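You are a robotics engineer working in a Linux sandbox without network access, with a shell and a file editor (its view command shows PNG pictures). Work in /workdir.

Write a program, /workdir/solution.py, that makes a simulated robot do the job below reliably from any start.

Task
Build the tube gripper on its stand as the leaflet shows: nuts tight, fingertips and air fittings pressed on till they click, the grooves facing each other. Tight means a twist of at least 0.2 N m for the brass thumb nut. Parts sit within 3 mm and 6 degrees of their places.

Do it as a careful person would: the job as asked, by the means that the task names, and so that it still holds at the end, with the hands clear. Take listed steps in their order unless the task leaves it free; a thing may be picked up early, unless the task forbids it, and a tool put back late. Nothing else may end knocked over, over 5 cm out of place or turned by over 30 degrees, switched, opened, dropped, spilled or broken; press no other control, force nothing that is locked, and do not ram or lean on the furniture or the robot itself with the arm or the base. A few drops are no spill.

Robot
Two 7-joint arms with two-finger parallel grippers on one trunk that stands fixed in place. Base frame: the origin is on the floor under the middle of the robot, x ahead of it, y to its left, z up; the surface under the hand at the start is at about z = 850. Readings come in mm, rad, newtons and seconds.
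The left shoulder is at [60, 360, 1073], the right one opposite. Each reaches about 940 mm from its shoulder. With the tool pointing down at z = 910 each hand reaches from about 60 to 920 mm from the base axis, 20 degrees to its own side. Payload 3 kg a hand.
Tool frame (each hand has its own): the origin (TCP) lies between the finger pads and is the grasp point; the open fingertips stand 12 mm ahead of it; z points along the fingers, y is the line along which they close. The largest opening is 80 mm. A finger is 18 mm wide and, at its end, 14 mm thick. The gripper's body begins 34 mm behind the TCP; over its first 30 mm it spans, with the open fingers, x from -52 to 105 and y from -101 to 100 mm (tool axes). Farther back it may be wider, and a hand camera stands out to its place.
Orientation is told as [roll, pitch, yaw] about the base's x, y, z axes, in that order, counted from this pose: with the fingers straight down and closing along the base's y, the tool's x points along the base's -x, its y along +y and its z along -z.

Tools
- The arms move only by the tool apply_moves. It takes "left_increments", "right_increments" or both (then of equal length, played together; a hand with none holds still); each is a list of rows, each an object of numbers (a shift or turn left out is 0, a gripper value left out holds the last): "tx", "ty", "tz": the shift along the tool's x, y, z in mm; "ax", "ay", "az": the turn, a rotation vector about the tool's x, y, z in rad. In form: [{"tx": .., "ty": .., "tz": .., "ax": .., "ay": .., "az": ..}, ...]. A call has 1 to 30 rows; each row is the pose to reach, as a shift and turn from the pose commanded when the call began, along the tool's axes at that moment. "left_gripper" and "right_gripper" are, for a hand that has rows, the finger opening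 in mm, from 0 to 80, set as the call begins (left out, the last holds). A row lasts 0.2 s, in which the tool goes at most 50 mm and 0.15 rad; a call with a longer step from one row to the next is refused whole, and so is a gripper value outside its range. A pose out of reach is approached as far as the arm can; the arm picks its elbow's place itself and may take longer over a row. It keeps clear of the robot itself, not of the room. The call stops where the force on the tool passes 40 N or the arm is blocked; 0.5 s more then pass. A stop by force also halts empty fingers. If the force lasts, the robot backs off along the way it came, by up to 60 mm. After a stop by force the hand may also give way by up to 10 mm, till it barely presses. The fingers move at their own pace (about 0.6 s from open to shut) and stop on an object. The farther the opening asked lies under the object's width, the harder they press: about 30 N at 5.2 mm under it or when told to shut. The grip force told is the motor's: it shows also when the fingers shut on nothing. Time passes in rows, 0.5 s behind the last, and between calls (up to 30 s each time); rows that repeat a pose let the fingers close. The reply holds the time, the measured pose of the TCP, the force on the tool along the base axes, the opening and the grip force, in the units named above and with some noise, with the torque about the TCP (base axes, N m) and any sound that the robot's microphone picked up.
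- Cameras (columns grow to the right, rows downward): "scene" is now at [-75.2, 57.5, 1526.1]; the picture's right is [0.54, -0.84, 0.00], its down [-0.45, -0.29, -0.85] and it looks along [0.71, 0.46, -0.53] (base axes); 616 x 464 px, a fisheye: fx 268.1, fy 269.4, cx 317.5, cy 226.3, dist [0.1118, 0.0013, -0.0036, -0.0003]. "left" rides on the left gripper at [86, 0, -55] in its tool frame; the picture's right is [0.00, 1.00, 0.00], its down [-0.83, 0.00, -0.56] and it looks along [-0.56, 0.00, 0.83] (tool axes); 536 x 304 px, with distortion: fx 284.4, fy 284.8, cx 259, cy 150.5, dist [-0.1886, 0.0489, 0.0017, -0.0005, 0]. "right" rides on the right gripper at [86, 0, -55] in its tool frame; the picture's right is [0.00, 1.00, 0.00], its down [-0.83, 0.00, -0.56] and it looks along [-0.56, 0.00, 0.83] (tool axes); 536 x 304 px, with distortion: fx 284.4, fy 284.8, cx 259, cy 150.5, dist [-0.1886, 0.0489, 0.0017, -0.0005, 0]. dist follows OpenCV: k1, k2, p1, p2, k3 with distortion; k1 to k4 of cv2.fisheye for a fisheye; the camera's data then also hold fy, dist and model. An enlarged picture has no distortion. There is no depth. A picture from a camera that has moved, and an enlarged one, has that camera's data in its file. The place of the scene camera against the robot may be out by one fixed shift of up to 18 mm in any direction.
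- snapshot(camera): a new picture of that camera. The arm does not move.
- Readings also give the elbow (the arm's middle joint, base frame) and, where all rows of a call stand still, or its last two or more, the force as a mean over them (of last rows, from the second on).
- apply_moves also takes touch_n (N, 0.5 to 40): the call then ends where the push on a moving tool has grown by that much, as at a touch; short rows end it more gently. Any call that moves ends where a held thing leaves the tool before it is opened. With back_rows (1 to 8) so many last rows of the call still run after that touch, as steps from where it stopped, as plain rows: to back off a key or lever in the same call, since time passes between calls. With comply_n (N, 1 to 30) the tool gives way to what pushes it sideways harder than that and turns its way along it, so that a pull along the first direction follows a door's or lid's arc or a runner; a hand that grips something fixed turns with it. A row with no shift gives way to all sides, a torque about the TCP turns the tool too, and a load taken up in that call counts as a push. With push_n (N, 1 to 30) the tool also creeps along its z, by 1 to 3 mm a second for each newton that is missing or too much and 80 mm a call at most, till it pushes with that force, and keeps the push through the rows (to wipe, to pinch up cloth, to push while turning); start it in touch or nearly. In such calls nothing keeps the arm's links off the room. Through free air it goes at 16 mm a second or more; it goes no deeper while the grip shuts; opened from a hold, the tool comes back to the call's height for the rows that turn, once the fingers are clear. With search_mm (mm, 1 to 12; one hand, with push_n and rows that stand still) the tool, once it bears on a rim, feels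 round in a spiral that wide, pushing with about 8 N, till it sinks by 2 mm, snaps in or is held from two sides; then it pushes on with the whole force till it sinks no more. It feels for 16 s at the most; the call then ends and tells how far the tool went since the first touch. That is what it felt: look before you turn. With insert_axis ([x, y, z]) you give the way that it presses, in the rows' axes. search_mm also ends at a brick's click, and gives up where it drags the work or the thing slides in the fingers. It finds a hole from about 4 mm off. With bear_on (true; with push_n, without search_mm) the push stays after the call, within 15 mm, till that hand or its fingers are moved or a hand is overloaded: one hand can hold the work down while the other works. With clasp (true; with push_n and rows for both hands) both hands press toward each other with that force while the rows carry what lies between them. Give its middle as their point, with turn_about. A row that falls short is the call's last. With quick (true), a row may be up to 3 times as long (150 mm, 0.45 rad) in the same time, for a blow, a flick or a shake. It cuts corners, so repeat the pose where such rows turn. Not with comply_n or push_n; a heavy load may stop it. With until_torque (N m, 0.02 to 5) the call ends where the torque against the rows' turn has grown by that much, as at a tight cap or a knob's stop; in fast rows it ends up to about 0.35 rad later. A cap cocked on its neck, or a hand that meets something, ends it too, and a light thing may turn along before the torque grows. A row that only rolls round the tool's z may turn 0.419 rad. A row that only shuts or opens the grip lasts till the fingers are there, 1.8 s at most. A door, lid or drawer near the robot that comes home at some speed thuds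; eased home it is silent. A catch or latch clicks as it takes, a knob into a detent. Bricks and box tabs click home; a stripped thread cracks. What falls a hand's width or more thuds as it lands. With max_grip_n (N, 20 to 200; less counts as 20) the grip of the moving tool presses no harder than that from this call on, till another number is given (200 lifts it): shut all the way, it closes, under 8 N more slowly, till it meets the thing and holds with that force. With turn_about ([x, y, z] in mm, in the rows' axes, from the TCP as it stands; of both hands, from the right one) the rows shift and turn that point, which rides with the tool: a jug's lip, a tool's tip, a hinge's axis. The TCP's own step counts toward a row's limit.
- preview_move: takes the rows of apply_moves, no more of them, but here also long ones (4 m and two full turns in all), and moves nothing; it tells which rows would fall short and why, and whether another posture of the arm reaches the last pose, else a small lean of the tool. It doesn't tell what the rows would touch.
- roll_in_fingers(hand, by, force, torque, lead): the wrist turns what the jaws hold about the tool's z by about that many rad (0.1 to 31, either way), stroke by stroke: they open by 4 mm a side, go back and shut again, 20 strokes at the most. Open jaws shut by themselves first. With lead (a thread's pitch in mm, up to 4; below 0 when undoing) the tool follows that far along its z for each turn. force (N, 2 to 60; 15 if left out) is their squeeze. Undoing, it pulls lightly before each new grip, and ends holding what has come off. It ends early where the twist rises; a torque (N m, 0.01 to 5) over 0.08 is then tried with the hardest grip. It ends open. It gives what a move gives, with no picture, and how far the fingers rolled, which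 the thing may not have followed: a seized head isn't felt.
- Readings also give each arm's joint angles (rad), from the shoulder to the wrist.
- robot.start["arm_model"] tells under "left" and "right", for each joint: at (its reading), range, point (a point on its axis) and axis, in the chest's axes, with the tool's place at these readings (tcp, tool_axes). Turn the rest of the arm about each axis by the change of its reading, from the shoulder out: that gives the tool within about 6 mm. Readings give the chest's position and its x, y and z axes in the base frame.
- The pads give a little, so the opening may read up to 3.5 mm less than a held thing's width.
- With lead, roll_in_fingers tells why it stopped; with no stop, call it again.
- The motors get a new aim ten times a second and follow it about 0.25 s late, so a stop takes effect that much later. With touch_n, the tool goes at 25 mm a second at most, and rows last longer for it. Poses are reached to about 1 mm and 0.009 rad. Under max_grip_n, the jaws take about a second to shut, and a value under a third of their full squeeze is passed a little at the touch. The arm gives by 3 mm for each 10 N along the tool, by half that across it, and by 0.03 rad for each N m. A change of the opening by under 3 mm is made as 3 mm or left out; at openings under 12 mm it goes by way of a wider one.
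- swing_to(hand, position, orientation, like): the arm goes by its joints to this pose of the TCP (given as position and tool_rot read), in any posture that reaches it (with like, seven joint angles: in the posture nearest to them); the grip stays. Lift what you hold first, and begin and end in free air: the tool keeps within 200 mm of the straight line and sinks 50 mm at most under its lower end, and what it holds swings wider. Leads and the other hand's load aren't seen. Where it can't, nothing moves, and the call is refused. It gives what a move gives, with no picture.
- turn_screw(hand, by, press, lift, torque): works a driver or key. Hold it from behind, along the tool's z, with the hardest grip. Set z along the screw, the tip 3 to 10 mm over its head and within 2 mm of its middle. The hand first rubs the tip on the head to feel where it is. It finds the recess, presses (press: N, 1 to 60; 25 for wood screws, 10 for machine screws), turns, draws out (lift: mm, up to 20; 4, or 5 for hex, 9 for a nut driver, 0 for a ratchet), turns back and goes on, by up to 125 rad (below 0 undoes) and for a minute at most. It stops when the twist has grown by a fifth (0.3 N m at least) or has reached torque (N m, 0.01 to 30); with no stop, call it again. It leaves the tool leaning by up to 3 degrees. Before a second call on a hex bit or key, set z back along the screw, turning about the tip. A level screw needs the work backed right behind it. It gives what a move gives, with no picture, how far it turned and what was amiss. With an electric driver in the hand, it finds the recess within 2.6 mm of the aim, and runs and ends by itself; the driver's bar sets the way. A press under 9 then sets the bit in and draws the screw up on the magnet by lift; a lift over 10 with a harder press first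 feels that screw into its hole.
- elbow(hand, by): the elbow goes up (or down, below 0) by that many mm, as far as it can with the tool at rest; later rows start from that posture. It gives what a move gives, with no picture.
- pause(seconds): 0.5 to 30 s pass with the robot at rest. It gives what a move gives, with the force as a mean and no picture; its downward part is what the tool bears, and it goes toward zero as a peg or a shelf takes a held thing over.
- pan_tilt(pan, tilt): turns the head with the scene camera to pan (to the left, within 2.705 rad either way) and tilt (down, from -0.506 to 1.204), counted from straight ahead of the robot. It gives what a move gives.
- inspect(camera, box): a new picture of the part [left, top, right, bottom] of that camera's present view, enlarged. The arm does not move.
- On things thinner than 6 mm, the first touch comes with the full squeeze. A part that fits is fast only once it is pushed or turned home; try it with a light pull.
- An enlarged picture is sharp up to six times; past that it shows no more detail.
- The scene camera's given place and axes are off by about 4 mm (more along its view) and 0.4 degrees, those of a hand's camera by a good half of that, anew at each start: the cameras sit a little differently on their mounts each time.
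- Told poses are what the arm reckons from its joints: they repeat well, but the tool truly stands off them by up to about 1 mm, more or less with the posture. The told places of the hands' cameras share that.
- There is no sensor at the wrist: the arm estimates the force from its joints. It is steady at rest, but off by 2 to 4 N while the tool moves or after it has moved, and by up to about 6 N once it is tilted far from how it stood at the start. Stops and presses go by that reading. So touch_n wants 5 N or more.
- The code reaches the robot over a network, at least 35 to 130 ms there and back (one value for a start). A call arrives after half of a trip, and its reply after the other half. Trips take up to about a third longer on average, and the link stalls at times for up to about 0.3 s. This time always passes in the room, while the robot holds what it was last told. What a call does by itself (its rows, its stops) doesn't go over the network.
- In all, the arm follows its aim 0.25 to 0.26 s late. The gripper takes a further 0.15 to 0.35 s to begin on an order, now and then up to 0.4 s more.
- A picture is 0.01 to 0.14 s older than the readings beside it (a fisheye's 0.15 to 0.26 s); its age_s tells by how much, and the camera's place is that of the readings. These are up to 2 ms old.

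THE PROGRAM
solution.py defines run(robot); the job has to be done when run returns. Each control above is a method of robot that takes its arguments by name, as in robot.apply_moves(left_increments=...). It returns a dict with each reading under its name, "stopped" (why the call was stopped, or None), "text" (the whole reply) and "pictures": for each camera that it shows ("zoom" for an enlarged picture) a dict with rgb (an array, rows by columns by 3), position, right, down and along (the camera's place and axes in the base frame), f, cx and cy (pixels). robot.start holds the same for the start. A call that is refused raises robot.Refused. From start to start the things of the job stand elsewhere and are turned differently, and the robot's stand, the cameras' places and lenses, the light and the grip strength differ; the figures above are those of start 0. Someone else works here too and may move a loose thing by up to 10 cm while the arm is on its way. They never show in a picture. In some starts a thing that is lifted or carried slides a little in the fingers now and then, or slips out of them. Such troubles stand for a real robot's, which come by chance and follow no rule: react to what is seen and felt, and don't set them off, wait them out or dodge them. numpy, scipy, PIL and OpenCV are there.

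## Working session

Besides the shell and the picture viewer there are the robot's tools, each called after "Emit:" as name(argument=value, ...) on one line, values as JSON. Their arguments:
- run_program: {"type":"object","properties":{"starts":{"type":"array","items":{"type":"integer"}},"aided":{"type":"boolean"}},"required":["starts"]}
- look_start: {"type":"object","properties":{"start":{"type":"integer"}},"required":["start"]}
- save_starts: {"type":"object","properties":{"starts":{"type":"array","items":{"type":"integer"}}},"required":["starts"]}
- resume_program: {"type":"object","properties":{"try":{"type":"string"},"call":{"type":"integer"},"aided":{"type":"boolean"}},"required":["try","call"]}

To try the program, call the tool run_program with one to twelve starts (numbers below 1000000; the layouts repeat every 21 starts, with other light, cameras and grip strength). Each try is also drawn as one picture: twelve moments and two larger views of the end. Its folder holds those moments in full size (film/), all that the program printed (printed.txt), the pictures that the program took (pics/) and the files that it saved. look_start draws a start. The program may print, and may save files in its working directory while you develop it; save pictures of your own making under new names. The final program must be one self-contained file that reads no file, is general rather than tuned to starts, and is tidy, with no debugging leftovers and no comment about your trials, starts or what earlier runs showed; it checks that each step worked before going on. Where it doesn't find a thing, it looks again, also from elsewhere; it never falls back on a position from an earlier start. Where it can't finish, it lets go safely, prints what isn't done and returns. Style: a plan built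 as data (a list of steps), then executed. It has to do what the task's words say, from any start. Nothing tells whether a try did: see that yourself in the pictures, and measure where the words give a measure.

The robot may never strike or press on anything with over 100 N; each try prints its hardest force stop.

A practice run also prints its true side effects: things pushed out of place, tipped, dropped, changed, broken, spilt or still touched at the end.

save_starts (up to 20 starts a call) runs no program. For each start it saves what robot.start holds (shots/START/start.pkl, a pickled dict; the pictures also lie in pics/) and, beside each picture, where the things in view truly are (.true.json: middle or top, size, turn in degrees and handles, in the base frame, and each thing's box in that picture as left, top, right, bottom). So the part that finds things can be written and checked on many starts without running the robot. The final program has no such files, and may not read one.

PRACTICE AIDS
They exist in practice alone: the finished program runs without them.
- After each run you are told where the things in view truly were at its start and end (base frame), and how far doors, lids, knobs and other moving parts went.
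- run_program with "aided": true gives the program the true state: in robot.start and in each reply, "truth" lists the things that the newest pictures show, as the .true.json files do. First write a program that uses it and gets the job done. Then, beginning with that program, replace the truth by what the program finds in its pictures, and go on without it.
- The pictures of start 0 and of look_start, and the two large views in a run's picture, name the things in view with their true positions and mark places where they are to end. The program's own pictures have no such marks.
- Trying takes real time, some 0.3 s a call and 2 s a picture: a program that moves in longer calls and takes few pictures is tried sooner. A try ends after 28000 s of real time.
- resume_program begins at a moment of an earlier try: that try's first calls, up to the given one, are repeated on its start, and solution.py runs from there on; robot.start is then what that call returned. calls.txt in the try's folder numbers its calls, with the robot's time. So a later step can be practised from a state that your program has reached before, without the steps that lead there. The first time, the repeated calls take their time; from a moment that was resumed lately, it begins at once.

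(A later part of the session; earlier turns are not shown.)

Emit:
run_program(starts=[4], aided=true)

```text
start 4: the program ran to its end; ended at 6 s after 10 calls; force stops 0; side effects: none; picture: runs/003_start4/film.png
truly, at the start (base frame, mm): service stand middle [604.0, 52.0, 873.0], turned -91.0 degrees; gripper body middle [648.0, 242.0, 891.0], turned 69.0 degrees; gripper finger middle [528.0, 440.0, 877.0], turned 4.0 degrees; jaw sensor middle [517.0, 87.0, 879.0], turned -5.0 degrees; gripper finger middle [476.0, -67.0, 885.0], turned -78.0 degrees; jaw sensor middle [488.0, -163.0, 879.0], turned -118.0 degrees; grooved fingertip middle [638.0, -228.0, 869.0], turned 60.0 degrees; brass thumb nut middle [686.0, -215.0, 866.0], turned 178.0 degrees; air fitting middle [499.0, 43.0, 865.0], turned 72.0 degrees; grooved fingertip middle [642.0, -109.0, 869.0], turned 82.0 degrees; brass thumb nut middle [769.0, -215.0, 858.0], turned -44.0 degrees; air fitting middle [523.0, -329.0, 857.0], turned 92.0 degrees; gripper kit board middle [596.0, 52.0, 860.0], turned -91.0 degrees; gripper leaflet middle [887.0, 111.0, 983.0], turned -87.0 degrees; blank tube middle [521.0, 526.0, 905.0], turned -90.0 degrees; lab beaker middle [680.0, 540.0, 897.0], turned -70.0 degrees
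truly, at the end (base frame, mm): service stand middle [604.0, 52.0, 873.0], turned -91.0 degrees; gripper body middle [648.0, 242.0, 891.0], turned 69.0 degrees; gripper finger middle [528.0, 440.0, 877.0], turned 4.0 degrees; jaw sensor middle [517.0, 87.0, 879.0], turned -5.0 degrees; gripper finger middle [476.0, -67.0, 885.0], turned -78.0 degrees; jaw sensor middle [488.0, -163.0, 879.0], turned -118.0 degrees; grooved fingertip middle [638.0, -228.0, 869.0], turned 60.0 degrees; brass thumb nut middle [686.0, -215.0, 866.0], turned 178.0 degrees; air fitting middle [499.0, 43.0, 865.0], turned 72.0 degrees; grooved fingertip middle [642.0, -109.0, 869.0], turned 82.0 degrees; brass thumb nut middle [769.0, -215.0, 858.0], turned -44.0 degrees; air fitting middle [523.0, -329.0, 857.0], turned 92.0 degrees; gripper leaflet middle [887.0, 111.0, 983.0], turned -87.0 degrees; gripper kit board middle [596.0, 52.0, 860.0], turned -91.0 degrees
1
right_joint angles: [0.066, -0.443, -0.093, 2.189, -0.04, 1.393, -0.01]
right_elbow: [-1.0, -372.0, 1393.9]
chest position: [0.1, -0.0, 1073.1]
chest axes: [[1.0, 0.0, 0.0], [0.0, 1.0, 0.0], [0.0, 0.0, 1.0]]
head pan, tilt: [0.051, 0.552] dict_keys([])
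3.47 times; it has an f, cx and cy of its own {'position': array([ -58. ,    5.4, 1527.1]), 'right': array([ 0.0506, -0.9987,  0.    ]), 'down': array([-0.5231, -0.0265, -0.8519]), 'along': array([ 0.8508,  0.0431, -0.5237]), 'f': 931.0, 'cx': 355.0, 'cy': 331.3, 'age_s': 0.229, 'rgb': (616, 616, 3)}
time: 5.8
left_position: [679.9, 109.2, 1129.4]
left_tool_rot: [0.007, -0.443, -0.002]
left_wrist_force: [-0.8, 1.0, 0.2]
left_torque: [-0.11, -0.13, -0.28]
left_finger_gap: 80.0
left_grasp_force: 0.0
left_joint angles: [0.475, 0.136, -0.063, 1.878, -0.257, 0.737, 0.569]
left_elbow: [173.0, 308.2, 1375.1]
right_position: [479.9, -380.5, 1200.2]
right_tool_rot: [0.0, 0.0, -0.002]
right_wrist_force: [-0.5, -0.6, -0.8]
right_torque: [0.08, -0.18, 0.19]
right_finger_gap: 80.0
right_grasp_force: 0.1
right_joint angles: [0.066, -0.443, -0.093, 2.19, -0.04, 1.393, -0.01]
right_elbow: [-1.0, -372.0, 1393.9]
chest position: [0.1, -0.1, 1073.1]
chest axes: [[1.0, -0.0003, 0.0], [0.0003, 1.0, 0.0], [0.0, 0.0, 1.0]]
head pan, tilt: [0.051, 0.552]
taken
1.65 times; it has an f, cx and cy of its own {'position': array([ 578.4,  108.6, 1142.3]), 'right': array([0.003 , 1.    , 0.0031]), 'down': array([ 0.5003, -0.0042,  0.8659]), 'along': array([ 0.8659, -0.0011, -0.5003]), 'f': 469.2, 'cx': 520.0, 'cy': 303.6, 'age_s': 0.05, 'rgb': (306, 536, 3)}
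1.62 times; it has an f, cx and cy of its own {'position': array([ 578.4,  108.8, 1142.5]), 'right': array([0.0036, 1.    , 0.0023]), 'down': array([ 0.4994, -0.0038,  0.8664]), 'along': array([ 0.8664, -0.002 , -0.4994]), 'f': 460.2, 'cx': -14.7, 'cy': 302.0, 'age_s': 0.033, 'rgb': (306, 536, 3)}
1.66 times; it has an f, cx and cy of its own {'position': array([ 578.4,  109. , 1142.6]), 'right': array([0.0038, 1.    , 0.0018]), 'down': array([ 0.499 , -0.0035,  0.8666]), 'along': array([ 0.8666, -0.0024, -0.499 ]), 'f': 472.0, 'cx': 520.1, 'cy': -1.1, 'age_s': 0.026, 'rgb': (306, 536, 3)}
1.63 times; it has an f, cx and cy of its own {'position': array([ 578.4,  109. , 1142.6]), 'right': array([0.0039, 1.    , 0.0017]), 'down': array([ 0.499 , -0.0034,  0.8666]), 'along': array([ 0.8666, -0.0026, -0.499 ]), 'f': 462.8, 'cx': -14.8, 'cy': 0.9, 'age_s': 0.033, 'rgb': (306, 536, 3)}
```

```bash
cd /workdir; ls -R runs/003_start4; cat runs/003_start4/calls.txt; head -5 runs/003_start4/printed.txt
```

```text
runs/003_start4:
calls.txt
film
film.png
pics
printed.txt
solution.py

runs/003_start4/film:
00_0s.png
01_0s.png
02_0s.png
03_6s.png
04_6s.png
05_6s.png
06_6s.png
07_6s.png
08_6s.png
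09_6s.png
10_6s.png
11_6s.png

runs/003_start4/pics:
000_left.json
000_left.png
000_right.json
000_right.png
000_scene.json
000_scene.png
004_zoom.json
004_zoom.png
007_left.json
007_left.png
008_zoom.json
008_zoom.png
009_zoom.json
009_zoom.png
010_zoom.json
010_zoom.png
011_zoom.json
011_zoom.png
1 1.4 s swing_to
2 2.8 s swing_to
3 4.1 s pan_tilt
4 4.1 s inspect
5 5.8 s swing_to
6 5.9 s snapshot
7 5.9 s inspect
8 6.0 s inspect
9 6.0 s inspect
10 6.1 s inspect
['Refused', 'start']
/workdir/runs/003_start4
time: 1.4
left_position: [479.5, 480.4, 1199.8]
left_tool_rot: [0.0, 0.0, -0.004]
```

View /workdir/runs/003_start4/film.png

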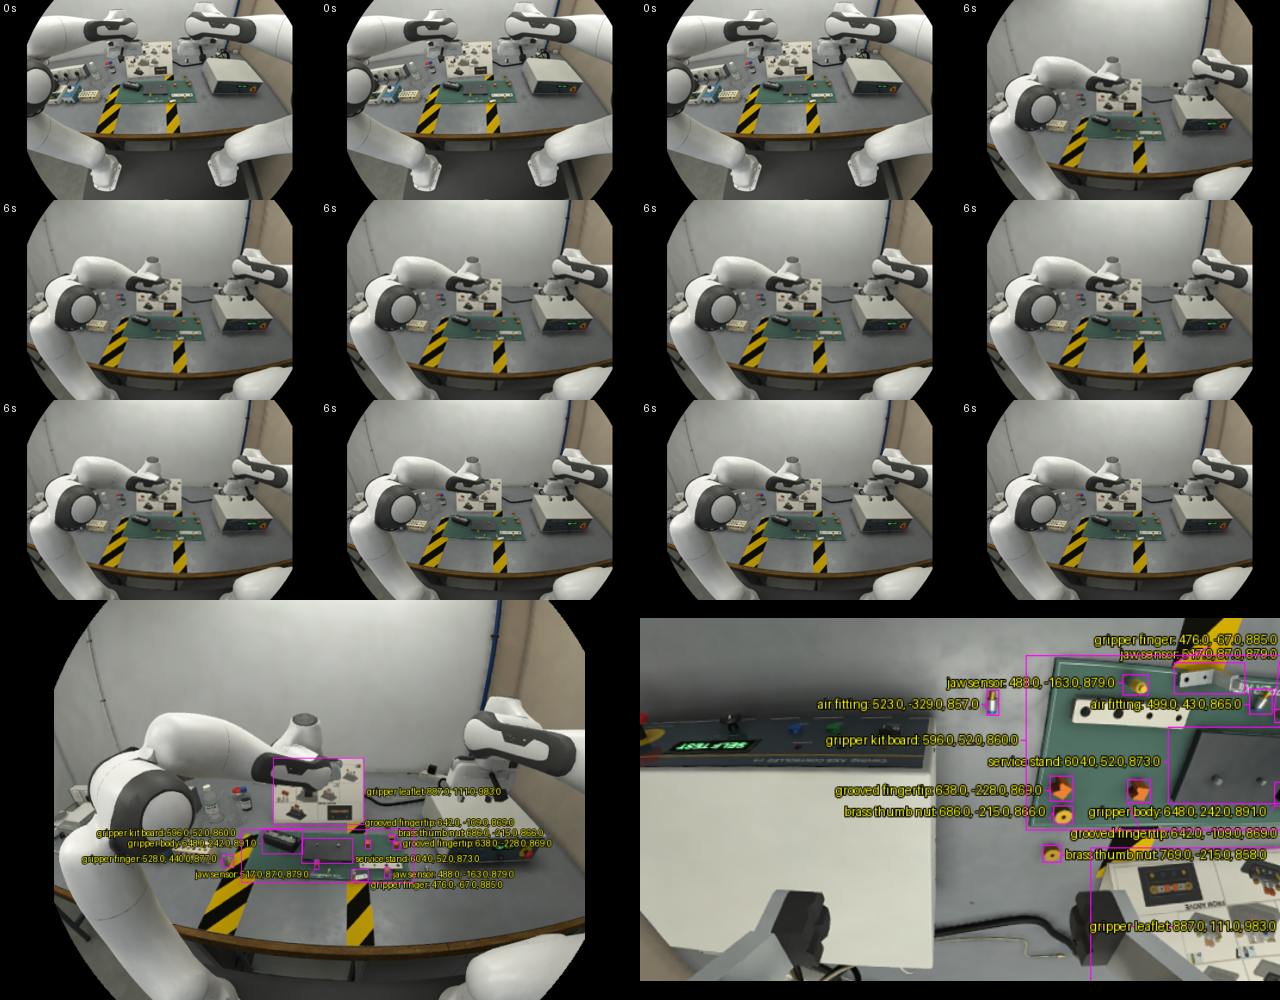

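View /workdir/runs/003_start4/pics/004_zoom.png

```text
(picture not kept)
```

```bash
cd /workdir/runs/003_start4/pics; python3 -c "
from PIL import Image
W=Image.new('RGB',(1072,612))
for i,n in enumerate(['008','009','010','011']):
    W.paste(Image.open(n+'_zoom.png'),(536*(i%2),306*(i//2)))
W.rotate(180).resize((1608,918),Image.LANCZOS).save('/tmp/a.png')
"
```

```text
(no output)
```

View /tmp/a.png

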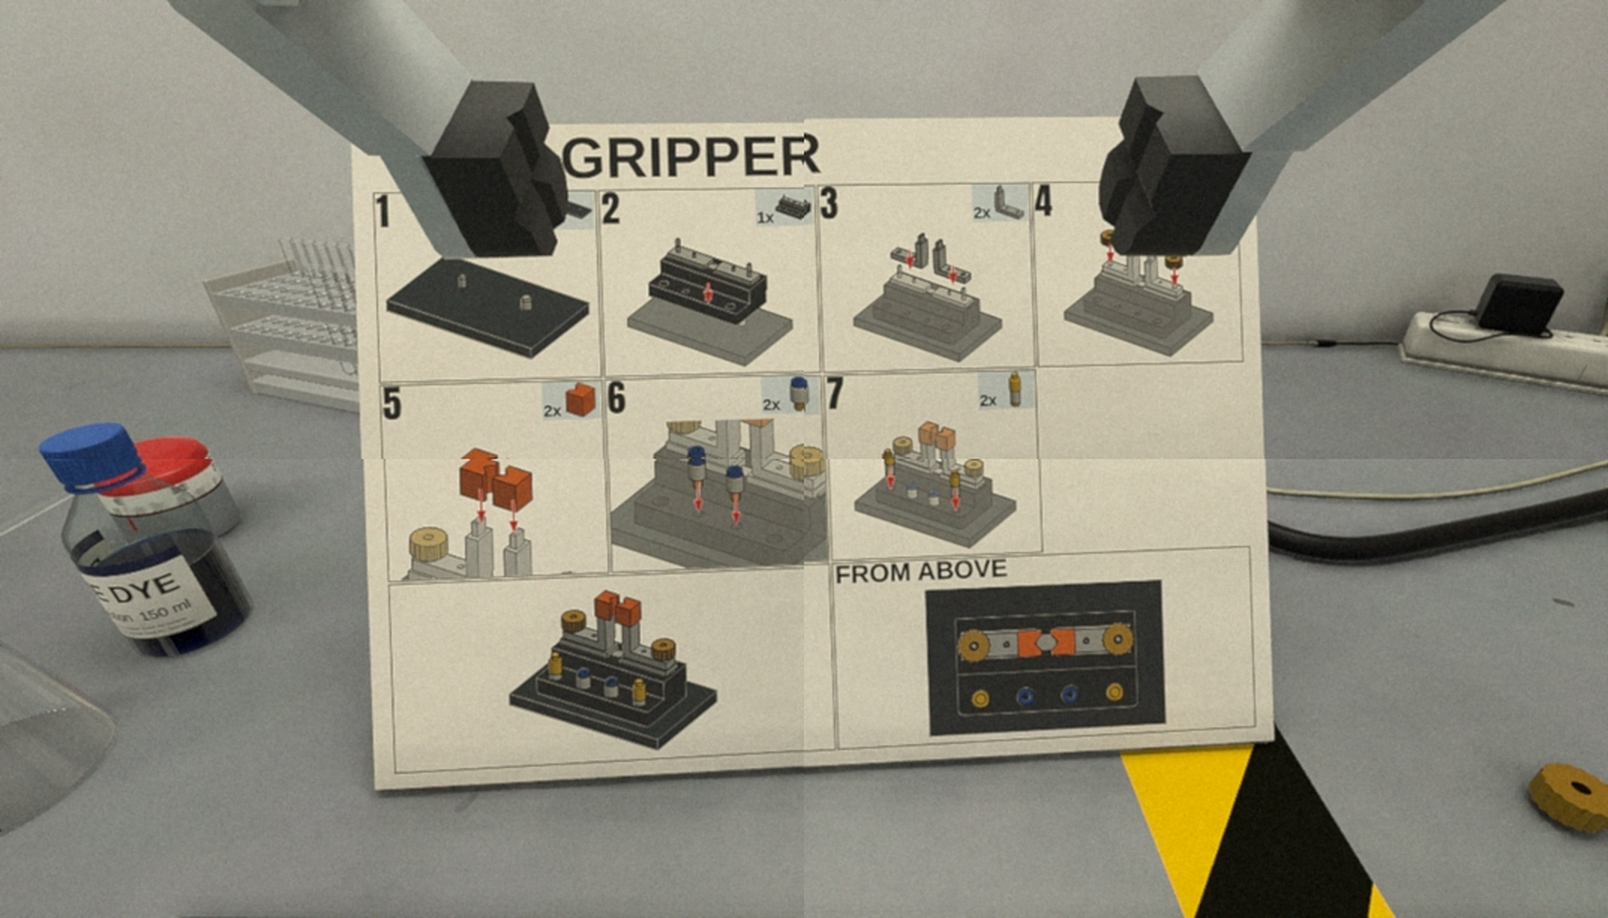

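```bash
mkdir -p /workdir/dev; cd /workdir; cat > dev/xlib.py <<'EOF'
import numpy as np, pickle, os, time, cv2
from scipy.spatial.transform import Rotation as Rot
from PIL import Image
R0=np.diag([-1.,1,-1])
CAM=np.array([86.,0,-55]); CAL=np.array([-0.56,0,0.83]); CAL/=np.linalg.norm(CAL)
def R_of(rpy): return Rot.from_euler('xyz',rpy).as_matrix()@R0
def rpy_of(R): return Rot.from_matrix(R@R0.T).as_euler('xyz')
def proj(p,X):
    X=np.asarray(X,float)-p['position']
    x,y,z=X@p['right'],X@p['down'],X@p['along']
    x=x/z;y=y/z
    if p.get('model')=='radial':
        k1,k2,p1,p2,k3=p['dist']; r=x*x+y*y; c=1+k1*r+k2*r*r+k3*r**3
        x,y=x*c+2*p1*x*y+p2*(r+2*x*x),y*c+p1*(r+2*y*y)+2*p2*x*y
    elif p.get('model')=='fisheye':
        k=p['dist']; r=np.hypot(x,y); t=np.arctan(r); td=t*(1+k[0]*t**2+k[1]*t**4+k[2]*t**6+k[3]*t**8); x,y=x*td/r,y*td/r
    return np.stack([p['f']*x+p['cx'],p.get('fy',p['f'])*y+p['cy']],-1)
def look_pose(target,dist,yaw,pitch):
    R=R_of([0,pitch,yaw]); c=np.asarray(target,float)-R@CAL*dist
    return c-R@CAM,rpy_of(R)
def save(name,obj): pickle.dump(obj,open(name+'.pkl','wb'))
EOF
cat > solution.py <<'EOF'
import sys; sys.path.insert(0,'/workdir/dev')
from xlib import *
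def run(robot):
    s=robot.start
    print(s['truth'])
    t=time.time()
    r=robot.swing_to(hand='right',position=[480,-380,1200],orientation=[0,0,0])
    r=robot.swing_to(hand='left',position=[700,110,1150],orientation=[0,-0.45,0]); print(time.time()-t)
    r=robot.apply_moves(left_increments=[{'tx':0}]); print(time.time()-t, r['pictures'].keys(), type(r['pictures'])); print(r['text']); print(r.keys())
    r=robot.apply_moves(left_increments=[{'tx':0}]); print(time.time()-t)
    r=robot.snapshot(camera='left'); print(time.time()-t, r.keys())
    for y in (100,160):
      for x in (140,210,280,350):
        r=robot.inspect(camera='left',box=[x,y,x+100,y+57]); print(time.time()-t,r['text'])
    for x in (160,270):
        r=robot.inspect(camera='left',box=[x,40,x+120,108]); print(time.time()-t,r['text'])
    r=robot.inspect(camera='left',box=[200,100,260,160]); print(time.time()-t,r['text'],r['pictures']['zoom']['rgb'].shape)
    r=robot.inspect(camera='left',box=[200,100,220,200]); print(time.time()-t,r['text'],r['pictures']['zoom']['rgb'].shape)
    r=robot.inspect(camera='left',box=[0,0,536,304]); print(time.time()-t,r['text'],r['pictures']['zoom']['rgb'].shape)
    print(r.get('truth'))
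EOF
```

```text
(no output)
```

Emit:
run_program(starts=[4], aided=true)

```text
start 4: the program ran to its end; ended at 6 s after 18 calls; force stops 0; side effects: none; picture: runs/004_start4/film.png
truly, at the start (base frame, mm): service stand middle [604.0, 52.0, 873.0], turned -91.0 degrees; gripper body middle [648.0, 242.0, 891.0], turned 69.0 degrees; gripper finger middle [528.0, 440.0, 877.0], turned 4.0 degrees; jaw sensor middle [517.0, 87.0, 879.0], turned -5.0 degrees; gripper finger middle [476.0, -67.0, 885.0], turned -78.0 degrees; jaw sensor middle [488.0, -163.0, 879.0], turned -118.0 degrees; grooved fingertip middle [638.0, -228.0, 869.0], turned 60.0 degrees; brass thumb nut middle [686.0, -215.0, 866.0], turned 178.0 degrees; air fitting middle [499.0, 43.0, 865.0], turned 72.0 degrees; grooved fingertip middle [642.0, -109.0, 869.0], turned 82.0 degrees; brass thumb nut middle [769.0, -215.0, 858.0], turned -44.0 degrees; air fitting middle [523.0, -329.0, 857.0], turned 92.0 degrees; gripper kit board middle [596.0, 52.0, 860.0], turned -91.0 degrees; gripper leaflet middle [887.0, 111.0, 983.0], turned -87.0 degrees; blank tube middle [521.0, 526.0, 905.0], turned -90.0 degrees; lab beaker middle [680.0, 540.0, 897.0], turned -70.0 degrees
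truly, at the end (base frame, mm): service stand middle [604.0, 52.0, 873.0], turned -91.0 degrees; gripper body middle [648.0, 242.0, 891.0], turned 69.0 degrees; gripper finger middle [528.0, 440.0, 877.0], turned 4.0 degrees; jaw sensor middle [517.0, 87.0, 879.0], turned -5.0 degrees; gripper finger middle [476.0, -67.0, 885.0], turned -78.0 degrees; jaw sensor middle [488.0, -163.0, 879.0], turned -118.0 degrees; grooved fingertip middle [638.0, -228.0, 869.0], turned 60.0 degrees; brass thumb nut middle [686.0, -215.0, 866.0], turned 178.0 degrees; air fitting middle [499.0, 43.0, 865.0], turned 72.0 degrees; grooved fingertip middle [642.0, -109.0, 869.0], turned 82.0 degrees; brass thumb nut middle [769.0, -215.0, 858.0], turned -44.0 degrees; air fitting middle [523.0, -329.0, 857.0], turned 92.0 degrees; gripper leaflet middle [887.0, 111.0, 983.0], turned -87.0 degrees; gripper kit board middle [596.0, 52.0, 860.0], turned -91.0 degrees
2517395 5.07 times; it has an f, cx and cy of its own
9.391321659088135 4.50 times; it has an f, cx and cy of its own
9.905202865600586 4.14 times; it has an f, cx and cy of its own
10.417733430862427 4.00 times; it has an f, cx and cy of its own
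10.9087553024292 5.04 times; it has an f, cx and cy of its own (306, 536, 3)
11.429770708084106 3.03 times; it has an f, cx and cy of its own (306, 536, 3)
12.046818256378174 0.82 times; it has an f, cx and cy of its own (306, 536, 3)
[{'name': 'service stand', 'centre': [604.0, 52.0, 873.0], 'size': [190.0, 115.0, 30.0], 'yaw': -91.0, 'tilt': 0, 'foot_top_z': [858.0, 888.0]}, {'name': 'gripper body', 'centre': [648.0, 242.0, 891.0], 'size': [144.0, 76.0, 67.0], 'yaw': 69.0, 'tilt': 0, 'foot_top_z': [858.0, 925.0]}, {'name': 'gripper finger', 'centre': [528.0, 440.0, 877.0], 'size': [56.0, 18.0, 54.0], 'yaw': 4.0, 'tilt': 0, 'foot_top_z': [850.0, 904.0]}, {'name': 'jaw sensor', 'centre': [517.0, 87.0, 879.0], 'size': [14.0, 14.0, 43.0], 'yaw': -5.0, 'tilt': 0, 'foot_top_z': [858.0, 901.0]}, {'name': 'gripper finger', 'centre': [476.0, -67.0, 885.0], 'size': [56.0, 18.0, 54.0], 'yaw': -78.0, 'tilt': 0, 'foot_top_z': [858.0, 912.0]}, {'name': 'jaw sensor', 'centre': [488.0, -163.0, 879.0], 'size': [14.0, 14.0, 43.0], 'yaw': -118.0, 'tilt': 0, 'foot_top_z': [858.0, 901.0]}, {'name': 'grooved fingertip', 'centre': [638.0, -228.0, 869.0], 'size': [19.0, 20.0, 22.0], 'yaw': 60.0, 'tilt': 0, 'foot_top_z': [858.0, 880.0]}, {'name': 'brass thumb nut', 'centre': [686.0, -215.0, 866.0], 'size': [26.0, 26.0, 16.0], 'yaw': 178.0, 'tilt': 0, 'foot_top_z': [858.0, 874.0]}, {'name': 'air fitting', 'centre': [499.0, 43.0, 865.0], 'size': [14.0, 14.0, 28.0], 'yaw': 72.0, 'tilt': 91, 'foot_top_z': [857.0, 873.0]}, {'name': 'grooved fingertip', 'centre': [642.0, -109.0, 869.0], 'size': [19.0, 20.0, 22.0], 'yaw': 82.0, 'tilt': 0, 'foot_top_z': [858.0, 880.0]}, {'name': 'brass thumb nut', 'centre': [769.0, -215.0, 858.0], 'size': [26.0, 26.0, 16.0], 'yaw': -44.0, 'tilt': 0, 'foot_top_z': [850.0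, 866.0]}, {'name': 'air fitting', 'centre': [523.0, -329.0, 857.0], 'size': [14.0, 14.0, 28.0], 'yaw': 92.0, 'tilt': 91, 'foot_top_z': [848.0, 866.0]}, {'name': 'gripper leaflet', 'centre': [887.0, 111.0, 983.0], 'size': [420.0, 193.0, 265.0], 'yaw': -87.0, 'tilt': 0, 'foot_top_z': [850.0, 1115.0]}, {'name': 'gripper kit board', 'centre': [596.0, 52.0, 860.0], 'size': [620.0, 250.0, 20.0], 'yaw': -91.0, 'tilt': 0, 'foot_top_z': [850.0, 870.0]}]
```

```bash
cd /workdir/runs/004_start4; sed -n 2,50p printed.txt | cut -c1-600; ls pics; cat > /workdir/dev/mont.py <<'EOF'
import sys
from PIL import Image
def mont(files,out,cols=3,rot=0,scale=1):
    ims=[Image.open(f).convert('RGB') if isinstance(f,str) else Image.fromarray(f) for f in files]
    if rot: ims=[i.rotate(rot,expand=True) for i in ims]
    w=max(i.width for i in ims);h=max(i.height for i in ims)
    W=Image.new('RGB',(w*cols,h*((len(ims)+cols-1)//cols)))
    for k,i in enumerate(ims): W.paste(i,(w*(k%cols),h*(k//cols)))
    if scale!=1: W=W.resize((int(W.width*scale),int(W.height*scale)),Image.LANCZOS)
    W.save(out)
if __name__=='__main__':
    mont(sys.argv[5:],sys.argv[1],int(sys.argv[2]),int(sys.argv[3]),float(sys.argv[4]))
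EOF
python3 /workdir/dev/mont.py /tmp/a.png 3 180 1.1 $(ls pics/*zoom.png | head -10)
```

```text
2.6976237297058105
3.264892578125 dict_keys([]) <class 'dict'>
time: 4.3
left_position: [699.9, 110.1, 1150.2]
left_tool_rot: [0.002, -0.45, 0.004]
left_wrist_force: [-1.3, 0.4, -1.2]
left_mean force: [-1.46, 0.59, -1.13]
left_torque: [-0.04, -0.27, 0.03]
left_finger_gap: 80.0
left_grasp_force: 0.1
left_joint angles: [0.386, 0.176, 0.017, 1.775, -0.251, 0.787, 0.548]
left_elbow: [185.8, 306.9, 1370.1]
right_position: [480.5, -379.1, 1200.0]
right_tool_rot: [0.0, 0.0, 0.0]
right_wrist_force: [-2.2, -0.6, 0.5]
right_mean force: [-2.15, -0.35, 0.52]
right_torque: [0.19, -0.34, 0.04]
right_finger_gap: 80.0
right_grasp_force: 0.1
right_joint angles: [0.066, -0.442, -0.091, 2.189, -0.04, 1.393, -0.009]
right_elbow: [0.2, -372.0, 1394.0]
left joints allow a turn about the tool's z of: [4.189, -1.571]
chest position: [0.1, -0.0, 1073.1]
chest axes: [[1.0, 0.0, 0.0], [0.0, 1.0, 0.0], [0.0, 0.0, 1.0]]
head pan, tilt: [-0.035, 0.829]
dict_keys(['stopped', 'text', 'time', 'left_position', 'left_tool_rot', 'left_wrist_force', 'left_mean force', 'left_torque', 'left_finger_gap', 'left_grasp_force', 'left_joint angles', 'left_elbow', 'right_position', 'right_tool_rot', 'right_wrist_force', 'right_mean force', 'right_torque', 'right_finger_gap', 'right_grasp_force', 'right_joint angles', 'right_elbow', "left joints allow a turn about the tool's z of", 'chest position', 'chest axes', 'head pan, tilt', 'truth', 'pictures'])
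3.8288345336914062
5.156331539154053 dict_keys(['stopped', 'text', 'taken', 'truth', 'pictures'])
5.694197416305542 5.11 times; it has an f, cx and cy of its own
6.263387680053711 5.29 times; it has an f, cx and cy of its own
6.8157501220703125 5.09 times; it has an f, cx and cy of its own
7.305067777633667 4.52 times; it has an f, cx and cy of its own
7.863772630691528 5.09 times; it has an f, cx and cy of its own
8.346121549606323 5.28 times; it has an f, cx and cy of its own
8.88053822517395 5.07 times; it has an f, cx and cy of its own
9.391321659088135 4.50 times; it has an f, cx and cy of its own
9.905202865600586 4.14 times; it has an f, cx and cy of its own
10.417733430862427 4.00 times; it has an f, cx and cy of its own
10.9087553024292 5.04 times; it has an f, cx and cy of its own (306, 536, 3)
11.429770708084106 3.03 times; it has an f, cx and cy of its own (306, 536, 3)
12.046818256378174 0.82 times; it has an f, cx and cy of its own (306, 536, 3)
[{'name': 'service stand', 'centre': [604.0, 52.0, 873.0], 'size': [190.0, 115.0, 30.0], 'yaw': -91.0, 'tilt': 0, 'foot_top_z': [858.0, 888.0]}, {'name': 'gripper body', 'centre': [648.0, 242.0, 891.0], 'size': [144.0, 76.0, 67.0], 'yaw': 69.0, 'tilt': 0, 'foot_top_z': [858.0, 925.0]}, {'name': 'gripper finger', 'centre': [528.0, 440.0, 877.0], 'size': [56.0, 18.0, 54.0], 'yaw': 4.0, 'tilt': 0, 'foot_top_z': [850.0, 904.0]}, {'name': 'jaw sensor', 'centre': [517.0, 87.0, 879.0], 'size': [14.0, 14.0, 43.0], 'yaw': -5.0, 'tilt': 0, 'foot_top_z': [858.0, 901.0]}, {'name': 'gripper finger', 'centr
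000_left.json
000_left.png
000_right.json
000_right.png
000_scene.json
000_scene.png
006_left.json
006_left.png
007_zoom.json
007_zoom.png
008_zoom.json
008_zoom.png
009_zoom.json
009_zoom.png
010_zoom.json
010_zoom.png
011_zoom.json
011_zoom.png
012_zoom.json
012_zoom.png
013_zoom.json
013_zoom.png
014_zoom.json
014_zoom.png
015_zoom.json
015_zoom.png
016_zoom.json
016_zoom.png
017_zoom.json
017_zoom.png
018_zoom.json
018_zoom.png
019_zoom.json
019_zoom.png
```

View /tmp/a.png

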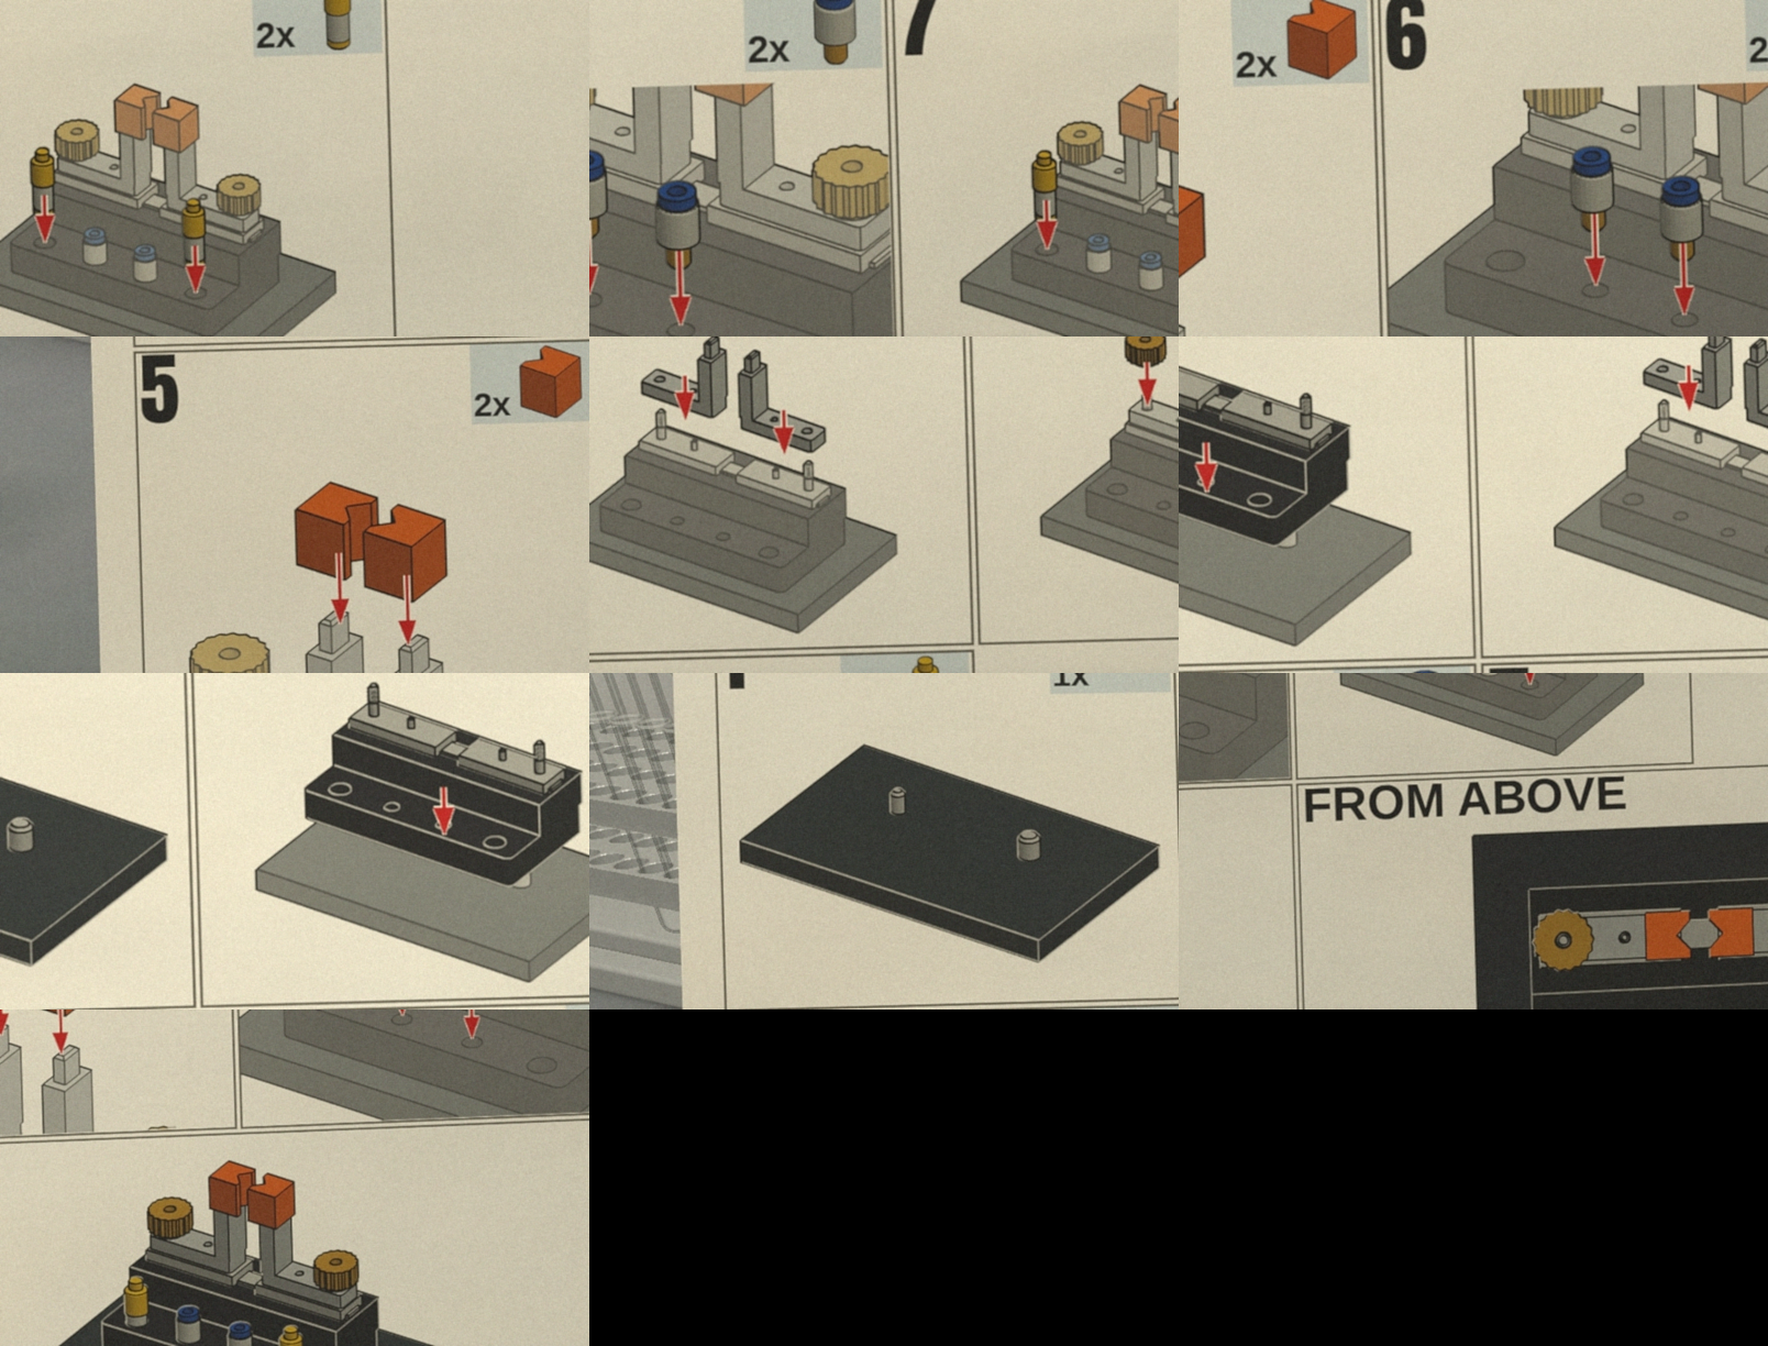

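```bash
cd /workdir; cat >> dev/xlib.py <<'EOF'
def zoom_at(robot,cam,full,X,half):
    u,v=proj(full,X); h=half*304/536
    b=[u-half,v-h,u+half,v+h]
    b=[int(round(max(0,b[0]))),int(round(max(0,b[1]))),int(round(min(536,b[2]))),int(round(min(304,b[3])))]
    return robot.inspect(camera=cam,box=b)['pictures']['zoom']
EOF
cat > solution.py <<'EOF'
import sys; sys.path.insert(0,'/workdir/dev')
from xlib import *
def run(robot):
    T=robot.start['truth']
    robot.swing_to(hand='right',position=[400,-450,1200],orientation=[0,0,0])
    out=[];seen=set()
    for t in T:
        n=t['name']
        if n not in ('service stand','gripper body','gripper finger','jaw sensor','grooved fingertip','brass thumb nut','air fitting'): continue
        c=np.array(t['centre'])
        if c[1]<-220 or c[1]>400 or n in seen: continue
        seen.add(n)
        big=max(t['size'])>100
        d=230 if big else 190
        for yaw,pitch in ((0,0.59),(0,0),(0,-0.4),(-1.2,0),(1.2,0),(2.3,0),(-1.57,-0.3)):
            p,o=look_pose(c,d+(40 if pitch<0 else 0),yaw,pitch)
            try:
                r=robot.swing_to(hand='left',position=p.tolist(),orientation=o.tolist())
            except robot.Refused as e:
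                print(n,yaw,pitch,e); continue
            r=robot.pause(seconds=0.5)
            f=robot.snapshot(camera='left')['pictures']['left']
            z=zoom_at(robot,'left',f,c,135 if big else (80 if n=='gripper finger' else 50))
            out.append(dict(t=t,yaw=yaw,pitch=pitch,full=f,zoom=z,pos=r['left_position'],rot=r['left_tool_rot'],q=r['left_joint angles']))
    save('views',out)
EOF
```

```text
(no output)
```

Emit:
run_program(starts=[4], aided=true)

```text
start 4: the program ran to its end; ended at 194 s after 179 calls; force stops 0; side effects: none; picture: runs/005_start4/film.png
truly, at the start (base frame, mm): service stand middle [604.0, 52.0, 873.0], turned -91.0 degrees; gripper body middle [648.0, 242.0, 891.0], turned 69.0 degrees; gripper finger middle [528.0, 440.0, 877.0], turned 4.0 degrees; jaw sensor middle [517.0, 87.0, 879.0], turned -5.0 degrees; gripper finger middle [476.0, -67.0, 885.0], turned -78.0 degrees; jaw sensor middle [488.0, -163.0, 879.0], turned -118.0 degrees; grooved fingertip middle [638.0, -228.0, 869.0], turned 60.0 degrees; brass thumb nut middle [686.0, -215.0, 866.0], turned 178.0 degrees; air fitting middle [499.0, 43.0, 865.0], turned 72.0 degrees; grooved fingertip middle [642.0, -109.0, 869.0], turned 82.0 degrees; brass thumb nut middle [769.0, -215.0, 858.0], turned -44.0 degrees; air fitting middle [523.0, -329.0, 857.0], turned 92.0 degrees; gripper kit board middle [596.0, 52.0, 860.0], turned -91.0 degrees; gripper leaflet middle [887.0, 111.0, 983.0], turned -87.0 degrees; blank tube middle [521.0, 526.0, 905.0], turned -90.0 degrees; lab beaker middle [680.0, 540.0, 897.0], turned -70.0 degrees
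truly, at the end (base frame, mm): service stand middle [604.0, 52.0, 873.0], turned -91.0 degrees; gripper body middle [648.0, 242.0, 891.0], turned 69.0 degrees; gripper finger middle [528.0, 440.0, 877.0], turned 4.0 degrees; gripper finger middle [476.0, -67.0, 885.0], turned -78.0 degrees; jaw sensor middle [488.0, -163.0, 879.0], turned -118.0 degrees; grooved fingertip middle [638.0, -228.0, 869.0], turned 60.0 degrees; brass thumb nut middle [686.0, -215.0, 866.0], turned 178.0 degrees; air fitting middle [499.0, 43.0, 865.0], turned 72.0 degrees; grooved fingertip middle [642.0, -109.0, 869.0], turned 82.0 degrees; brass thumb nut middle [769.0, -215.0, 858.0], turned -44.0 degrees; air fitting middle [523.0, -329.0, 857.0], turned 92.0 degrees; gripper kit board middle [596.0, 52.0, 860.0], turned -91.0 degrees; gripper leaflet middle [887.0, 111.0, 983.0], turned -87.0 degrees; round cable connector middle [1065.0, -99.0, 862.0], turned 35.0 degrees
brass thumb nut 0 0.59 it found no way there; nothing moved
brass thumb nut 0 0 it found no way there; nothing moved
brass thumb nut -1.2 0 it found no way there; nothing moved
brass thumb nut 1.2 0 it found no way there; nothing moved
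brass thumb nut 2.3 0 it found no way there; nothing moved
grooved fingertip 0 0.59 it found no way there; nothing moved
```

```bash
cd /workdir; python3 -c "
import pickle,sys
sys.path.insert(0,'dev')
from mont import mont
V=pickle.load(open('runs/005_start4/views.pkl','rb'))
for i,v in enumerate(V): print(i,v['t']['name'],v['yaw'],v['pitch'],v['q'])
mont([v['zoom']['rgb'] for v in V if v['t']['name'] in('gripper body',)]+[v['zoom']['rgb'] for v in V if v['t']['name'] in('service stand',)][:2],'/tmp/a.png',3,180,1.15)
mont([v['zoom']['rgb'] for v in V if v['t']['name'] in('gripper finger',)][:6]+[v['zoom']['rgb'] for v in V if v['t']['name'] in('jaw sensor',)][:3]+[v['zoom']['rgb'] for v in V if v['t']['name'] in('air fitting',)][:3],'/tmp/b.png',3,180,1.0)
mont([v['zoom']['rgb'] for v in V if v['t']['name'] in('grooved fingertip','brass thumb nut')]+[V[8]['full']['rgb']],'/tmp/c.png',3,180,1.0)
"
```

```text
0 service stand 0 0.59 [0.339, 0.88, 0.133, 0.871, 0.152, 1.927, 0.463]
1 service stand 0 0 [0.506, 0.187, 0.049, 1.995, -0.012, 0.963, 0.562]
2 service stand 0 -0.4 [0.3, -0.105, 0.358, 2.473, -0.452, 0.489, 1.033]
3 service stand -1.2 0 [0.073, 0.213, 0.419, 1.981, -0.11, 0.967, -0.653]
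4 service stand 1.2 0 [1.227, 0.4, -0.724, 1.81, 0.304, 1.045, 1.585]
5 service stand 2.3 0 [0.131, 0.454, 0.475, 1.66, -0.223, 1.086, -3.307]
6 service stand -1.57 -0.3 [0.407, 0.115, -0.131, 2.103, 0.398, 0.88, -1.541]
7 gripper body 0 0.59 [0.356, 0.853, -0.394, 0.902, 0.323, 2.025, 0.051]
8 gripper body 0 0 [0.258, 0.077, -0.047, 2.091, 0.002, 0.977, 0.209]
9 gripper body 0 -0.4 [0.239, -0.278, 0.01, 2.651, -0.251, 0.391, 0.464]
10 gripper body -1.2 0 [-0.099, 0.136, 0.244, 2.018, -0.04, 0.993, -1.035]
11 gripper body 1.2 0 [0.705, 0.199, -0.459, 1.955, 0.105, 1.012, 1.396]
12 gripper body 2.3 0 [1.285, 0.768, -1.328, 1.738, 0.778, 1.283, 2.073]
13 gripper body -1.57 -0.3 [1.861, -1.34, -1.398, 1.888, -1.054, 1.48, -0.929]
14 jaw sensor 0 0.59 [2.604, -1.325, -1.576, 1.546, -0.812, 1.874, 1.086]
15 jaw sensor 0 0 [1.576, 0.037, -1.019, 2.293, 0.044, 0.829, 0.531]
16 jaw sensor 0 -0.4 [0.932, -0.253, -0.281, 2.66, -0.684, 0.499, 1.22]
17 jaw sensor -1.2 0 [0.642, 0.023, -0.127, 2.292, 0.005, 0.829, -0.688]
18 jaw sensor 1.2 0 [-1.171, -0.908, 1.553, 2.143, 0.984, 1.241, 1.121]
19 jaw sensor 2.3 0 [-0.614, 0.316, 1.206, 2.152, -0.372, 0.908, -3.173]
20 jaw sensor -1.57 -0.3 [0.12, -0.093, 0.211, 2.414, 0.447, 0.766, -1.555]
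21 gripper finger 0 0.59 [0.949, 0.67, -0.433, 1.361, 0.555, 1.698, 0.456]
22 gripper finger 0 0 [0.948, 0.195, -0.129, 2.046, 0.031, 0.902, 0.801]
23 gripper finger 0 -0.4 [1.086, -0.01, -0.11, 2.361, -0.578, 0.635, 1.417]
24 gripper finger -1.2 0 [0.471, 0.188, 0.326, 2.063, -0.077, 0.899, -0.36]
25 gripper finger 1.2 0 [-1.3, -0.531, 2.011, 1.93, 0.555, 1.038, 1.663]
26 gripper finger 2.3 0 [-0.115, 0.508, 1.028, 1.887, -0.504, 1.033, -2.857]
27 gripper finger -1.57 -0.3 [0.506, -0.003, 0.145, 2.318, 0.382, 0.679, -1.201]
28 brass thumb nut 0 -0.4 [1.468, 0.929, -0.874, 1.34, 0.461, 0.867, 0.674]
29 brass thumb nut -1.57 -0.3 [0.873, 0.864, -0.422, 1.094, 0.634, 1.124, -1.204]
30 air fitting 0 0.59 [0.803, 0.545, -0.38, 1.597, 0.419, 1.6, 0.307]
31 air fitting 0 0 [0.607, 0.068, 0.04, 2.272, -0.005, 0.799, 0.654]
32 air fitting 0 -0.4 [0.243, -0.195, 0.532, 2.634, -0.447, 0.426, 1.168]
33 air fitting -1.2 0 [0.278, 0.073, 0.328, 2.271, -0.033, 0.806, -0.574]
34 air fitting 1.2 0 [-1.131, -1.005, 1.571, 2.11, 1.073, 1.292, 1.169]
35 air fitting 2.3 0 [-0.654, 1.29, 1.663, 2.037, -1.279, 1.525, -2.597]
36 air fitting -1.57 -0.3 [-0.665, -0.14, 1.096, 2.419, 0.606, 0.749, -1.576]
37 grooved fingertip 0 0 [1.119, 0.766, -0.607, 1.325, 0.44, 1.187, 0.478]
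38 grooved fingertip 0 -0.4 [1.419, 0.463, -0.665, 1.906, -0.03, 0.59, 0.871]
39 grooved fingertip -1.2 0 [0.319, 0.721, 0.482, 1.347, -0.34, 1.152, -0.365]
40 grooved fingertip 1.2 0 [1.012, 0.822, -0.483, 1.173, 0.37, 1.229, 1.74]
41 grooved fingertip 2.3 0 [0.55, 0.843, 0.222, 1.066, -0.173, 1.248, -3.224]
42 grooved fingertip -1.57 -0.3 [0.881, 0.503, -0.405, 1.672, 0.579, 0.923, -1.37]
```

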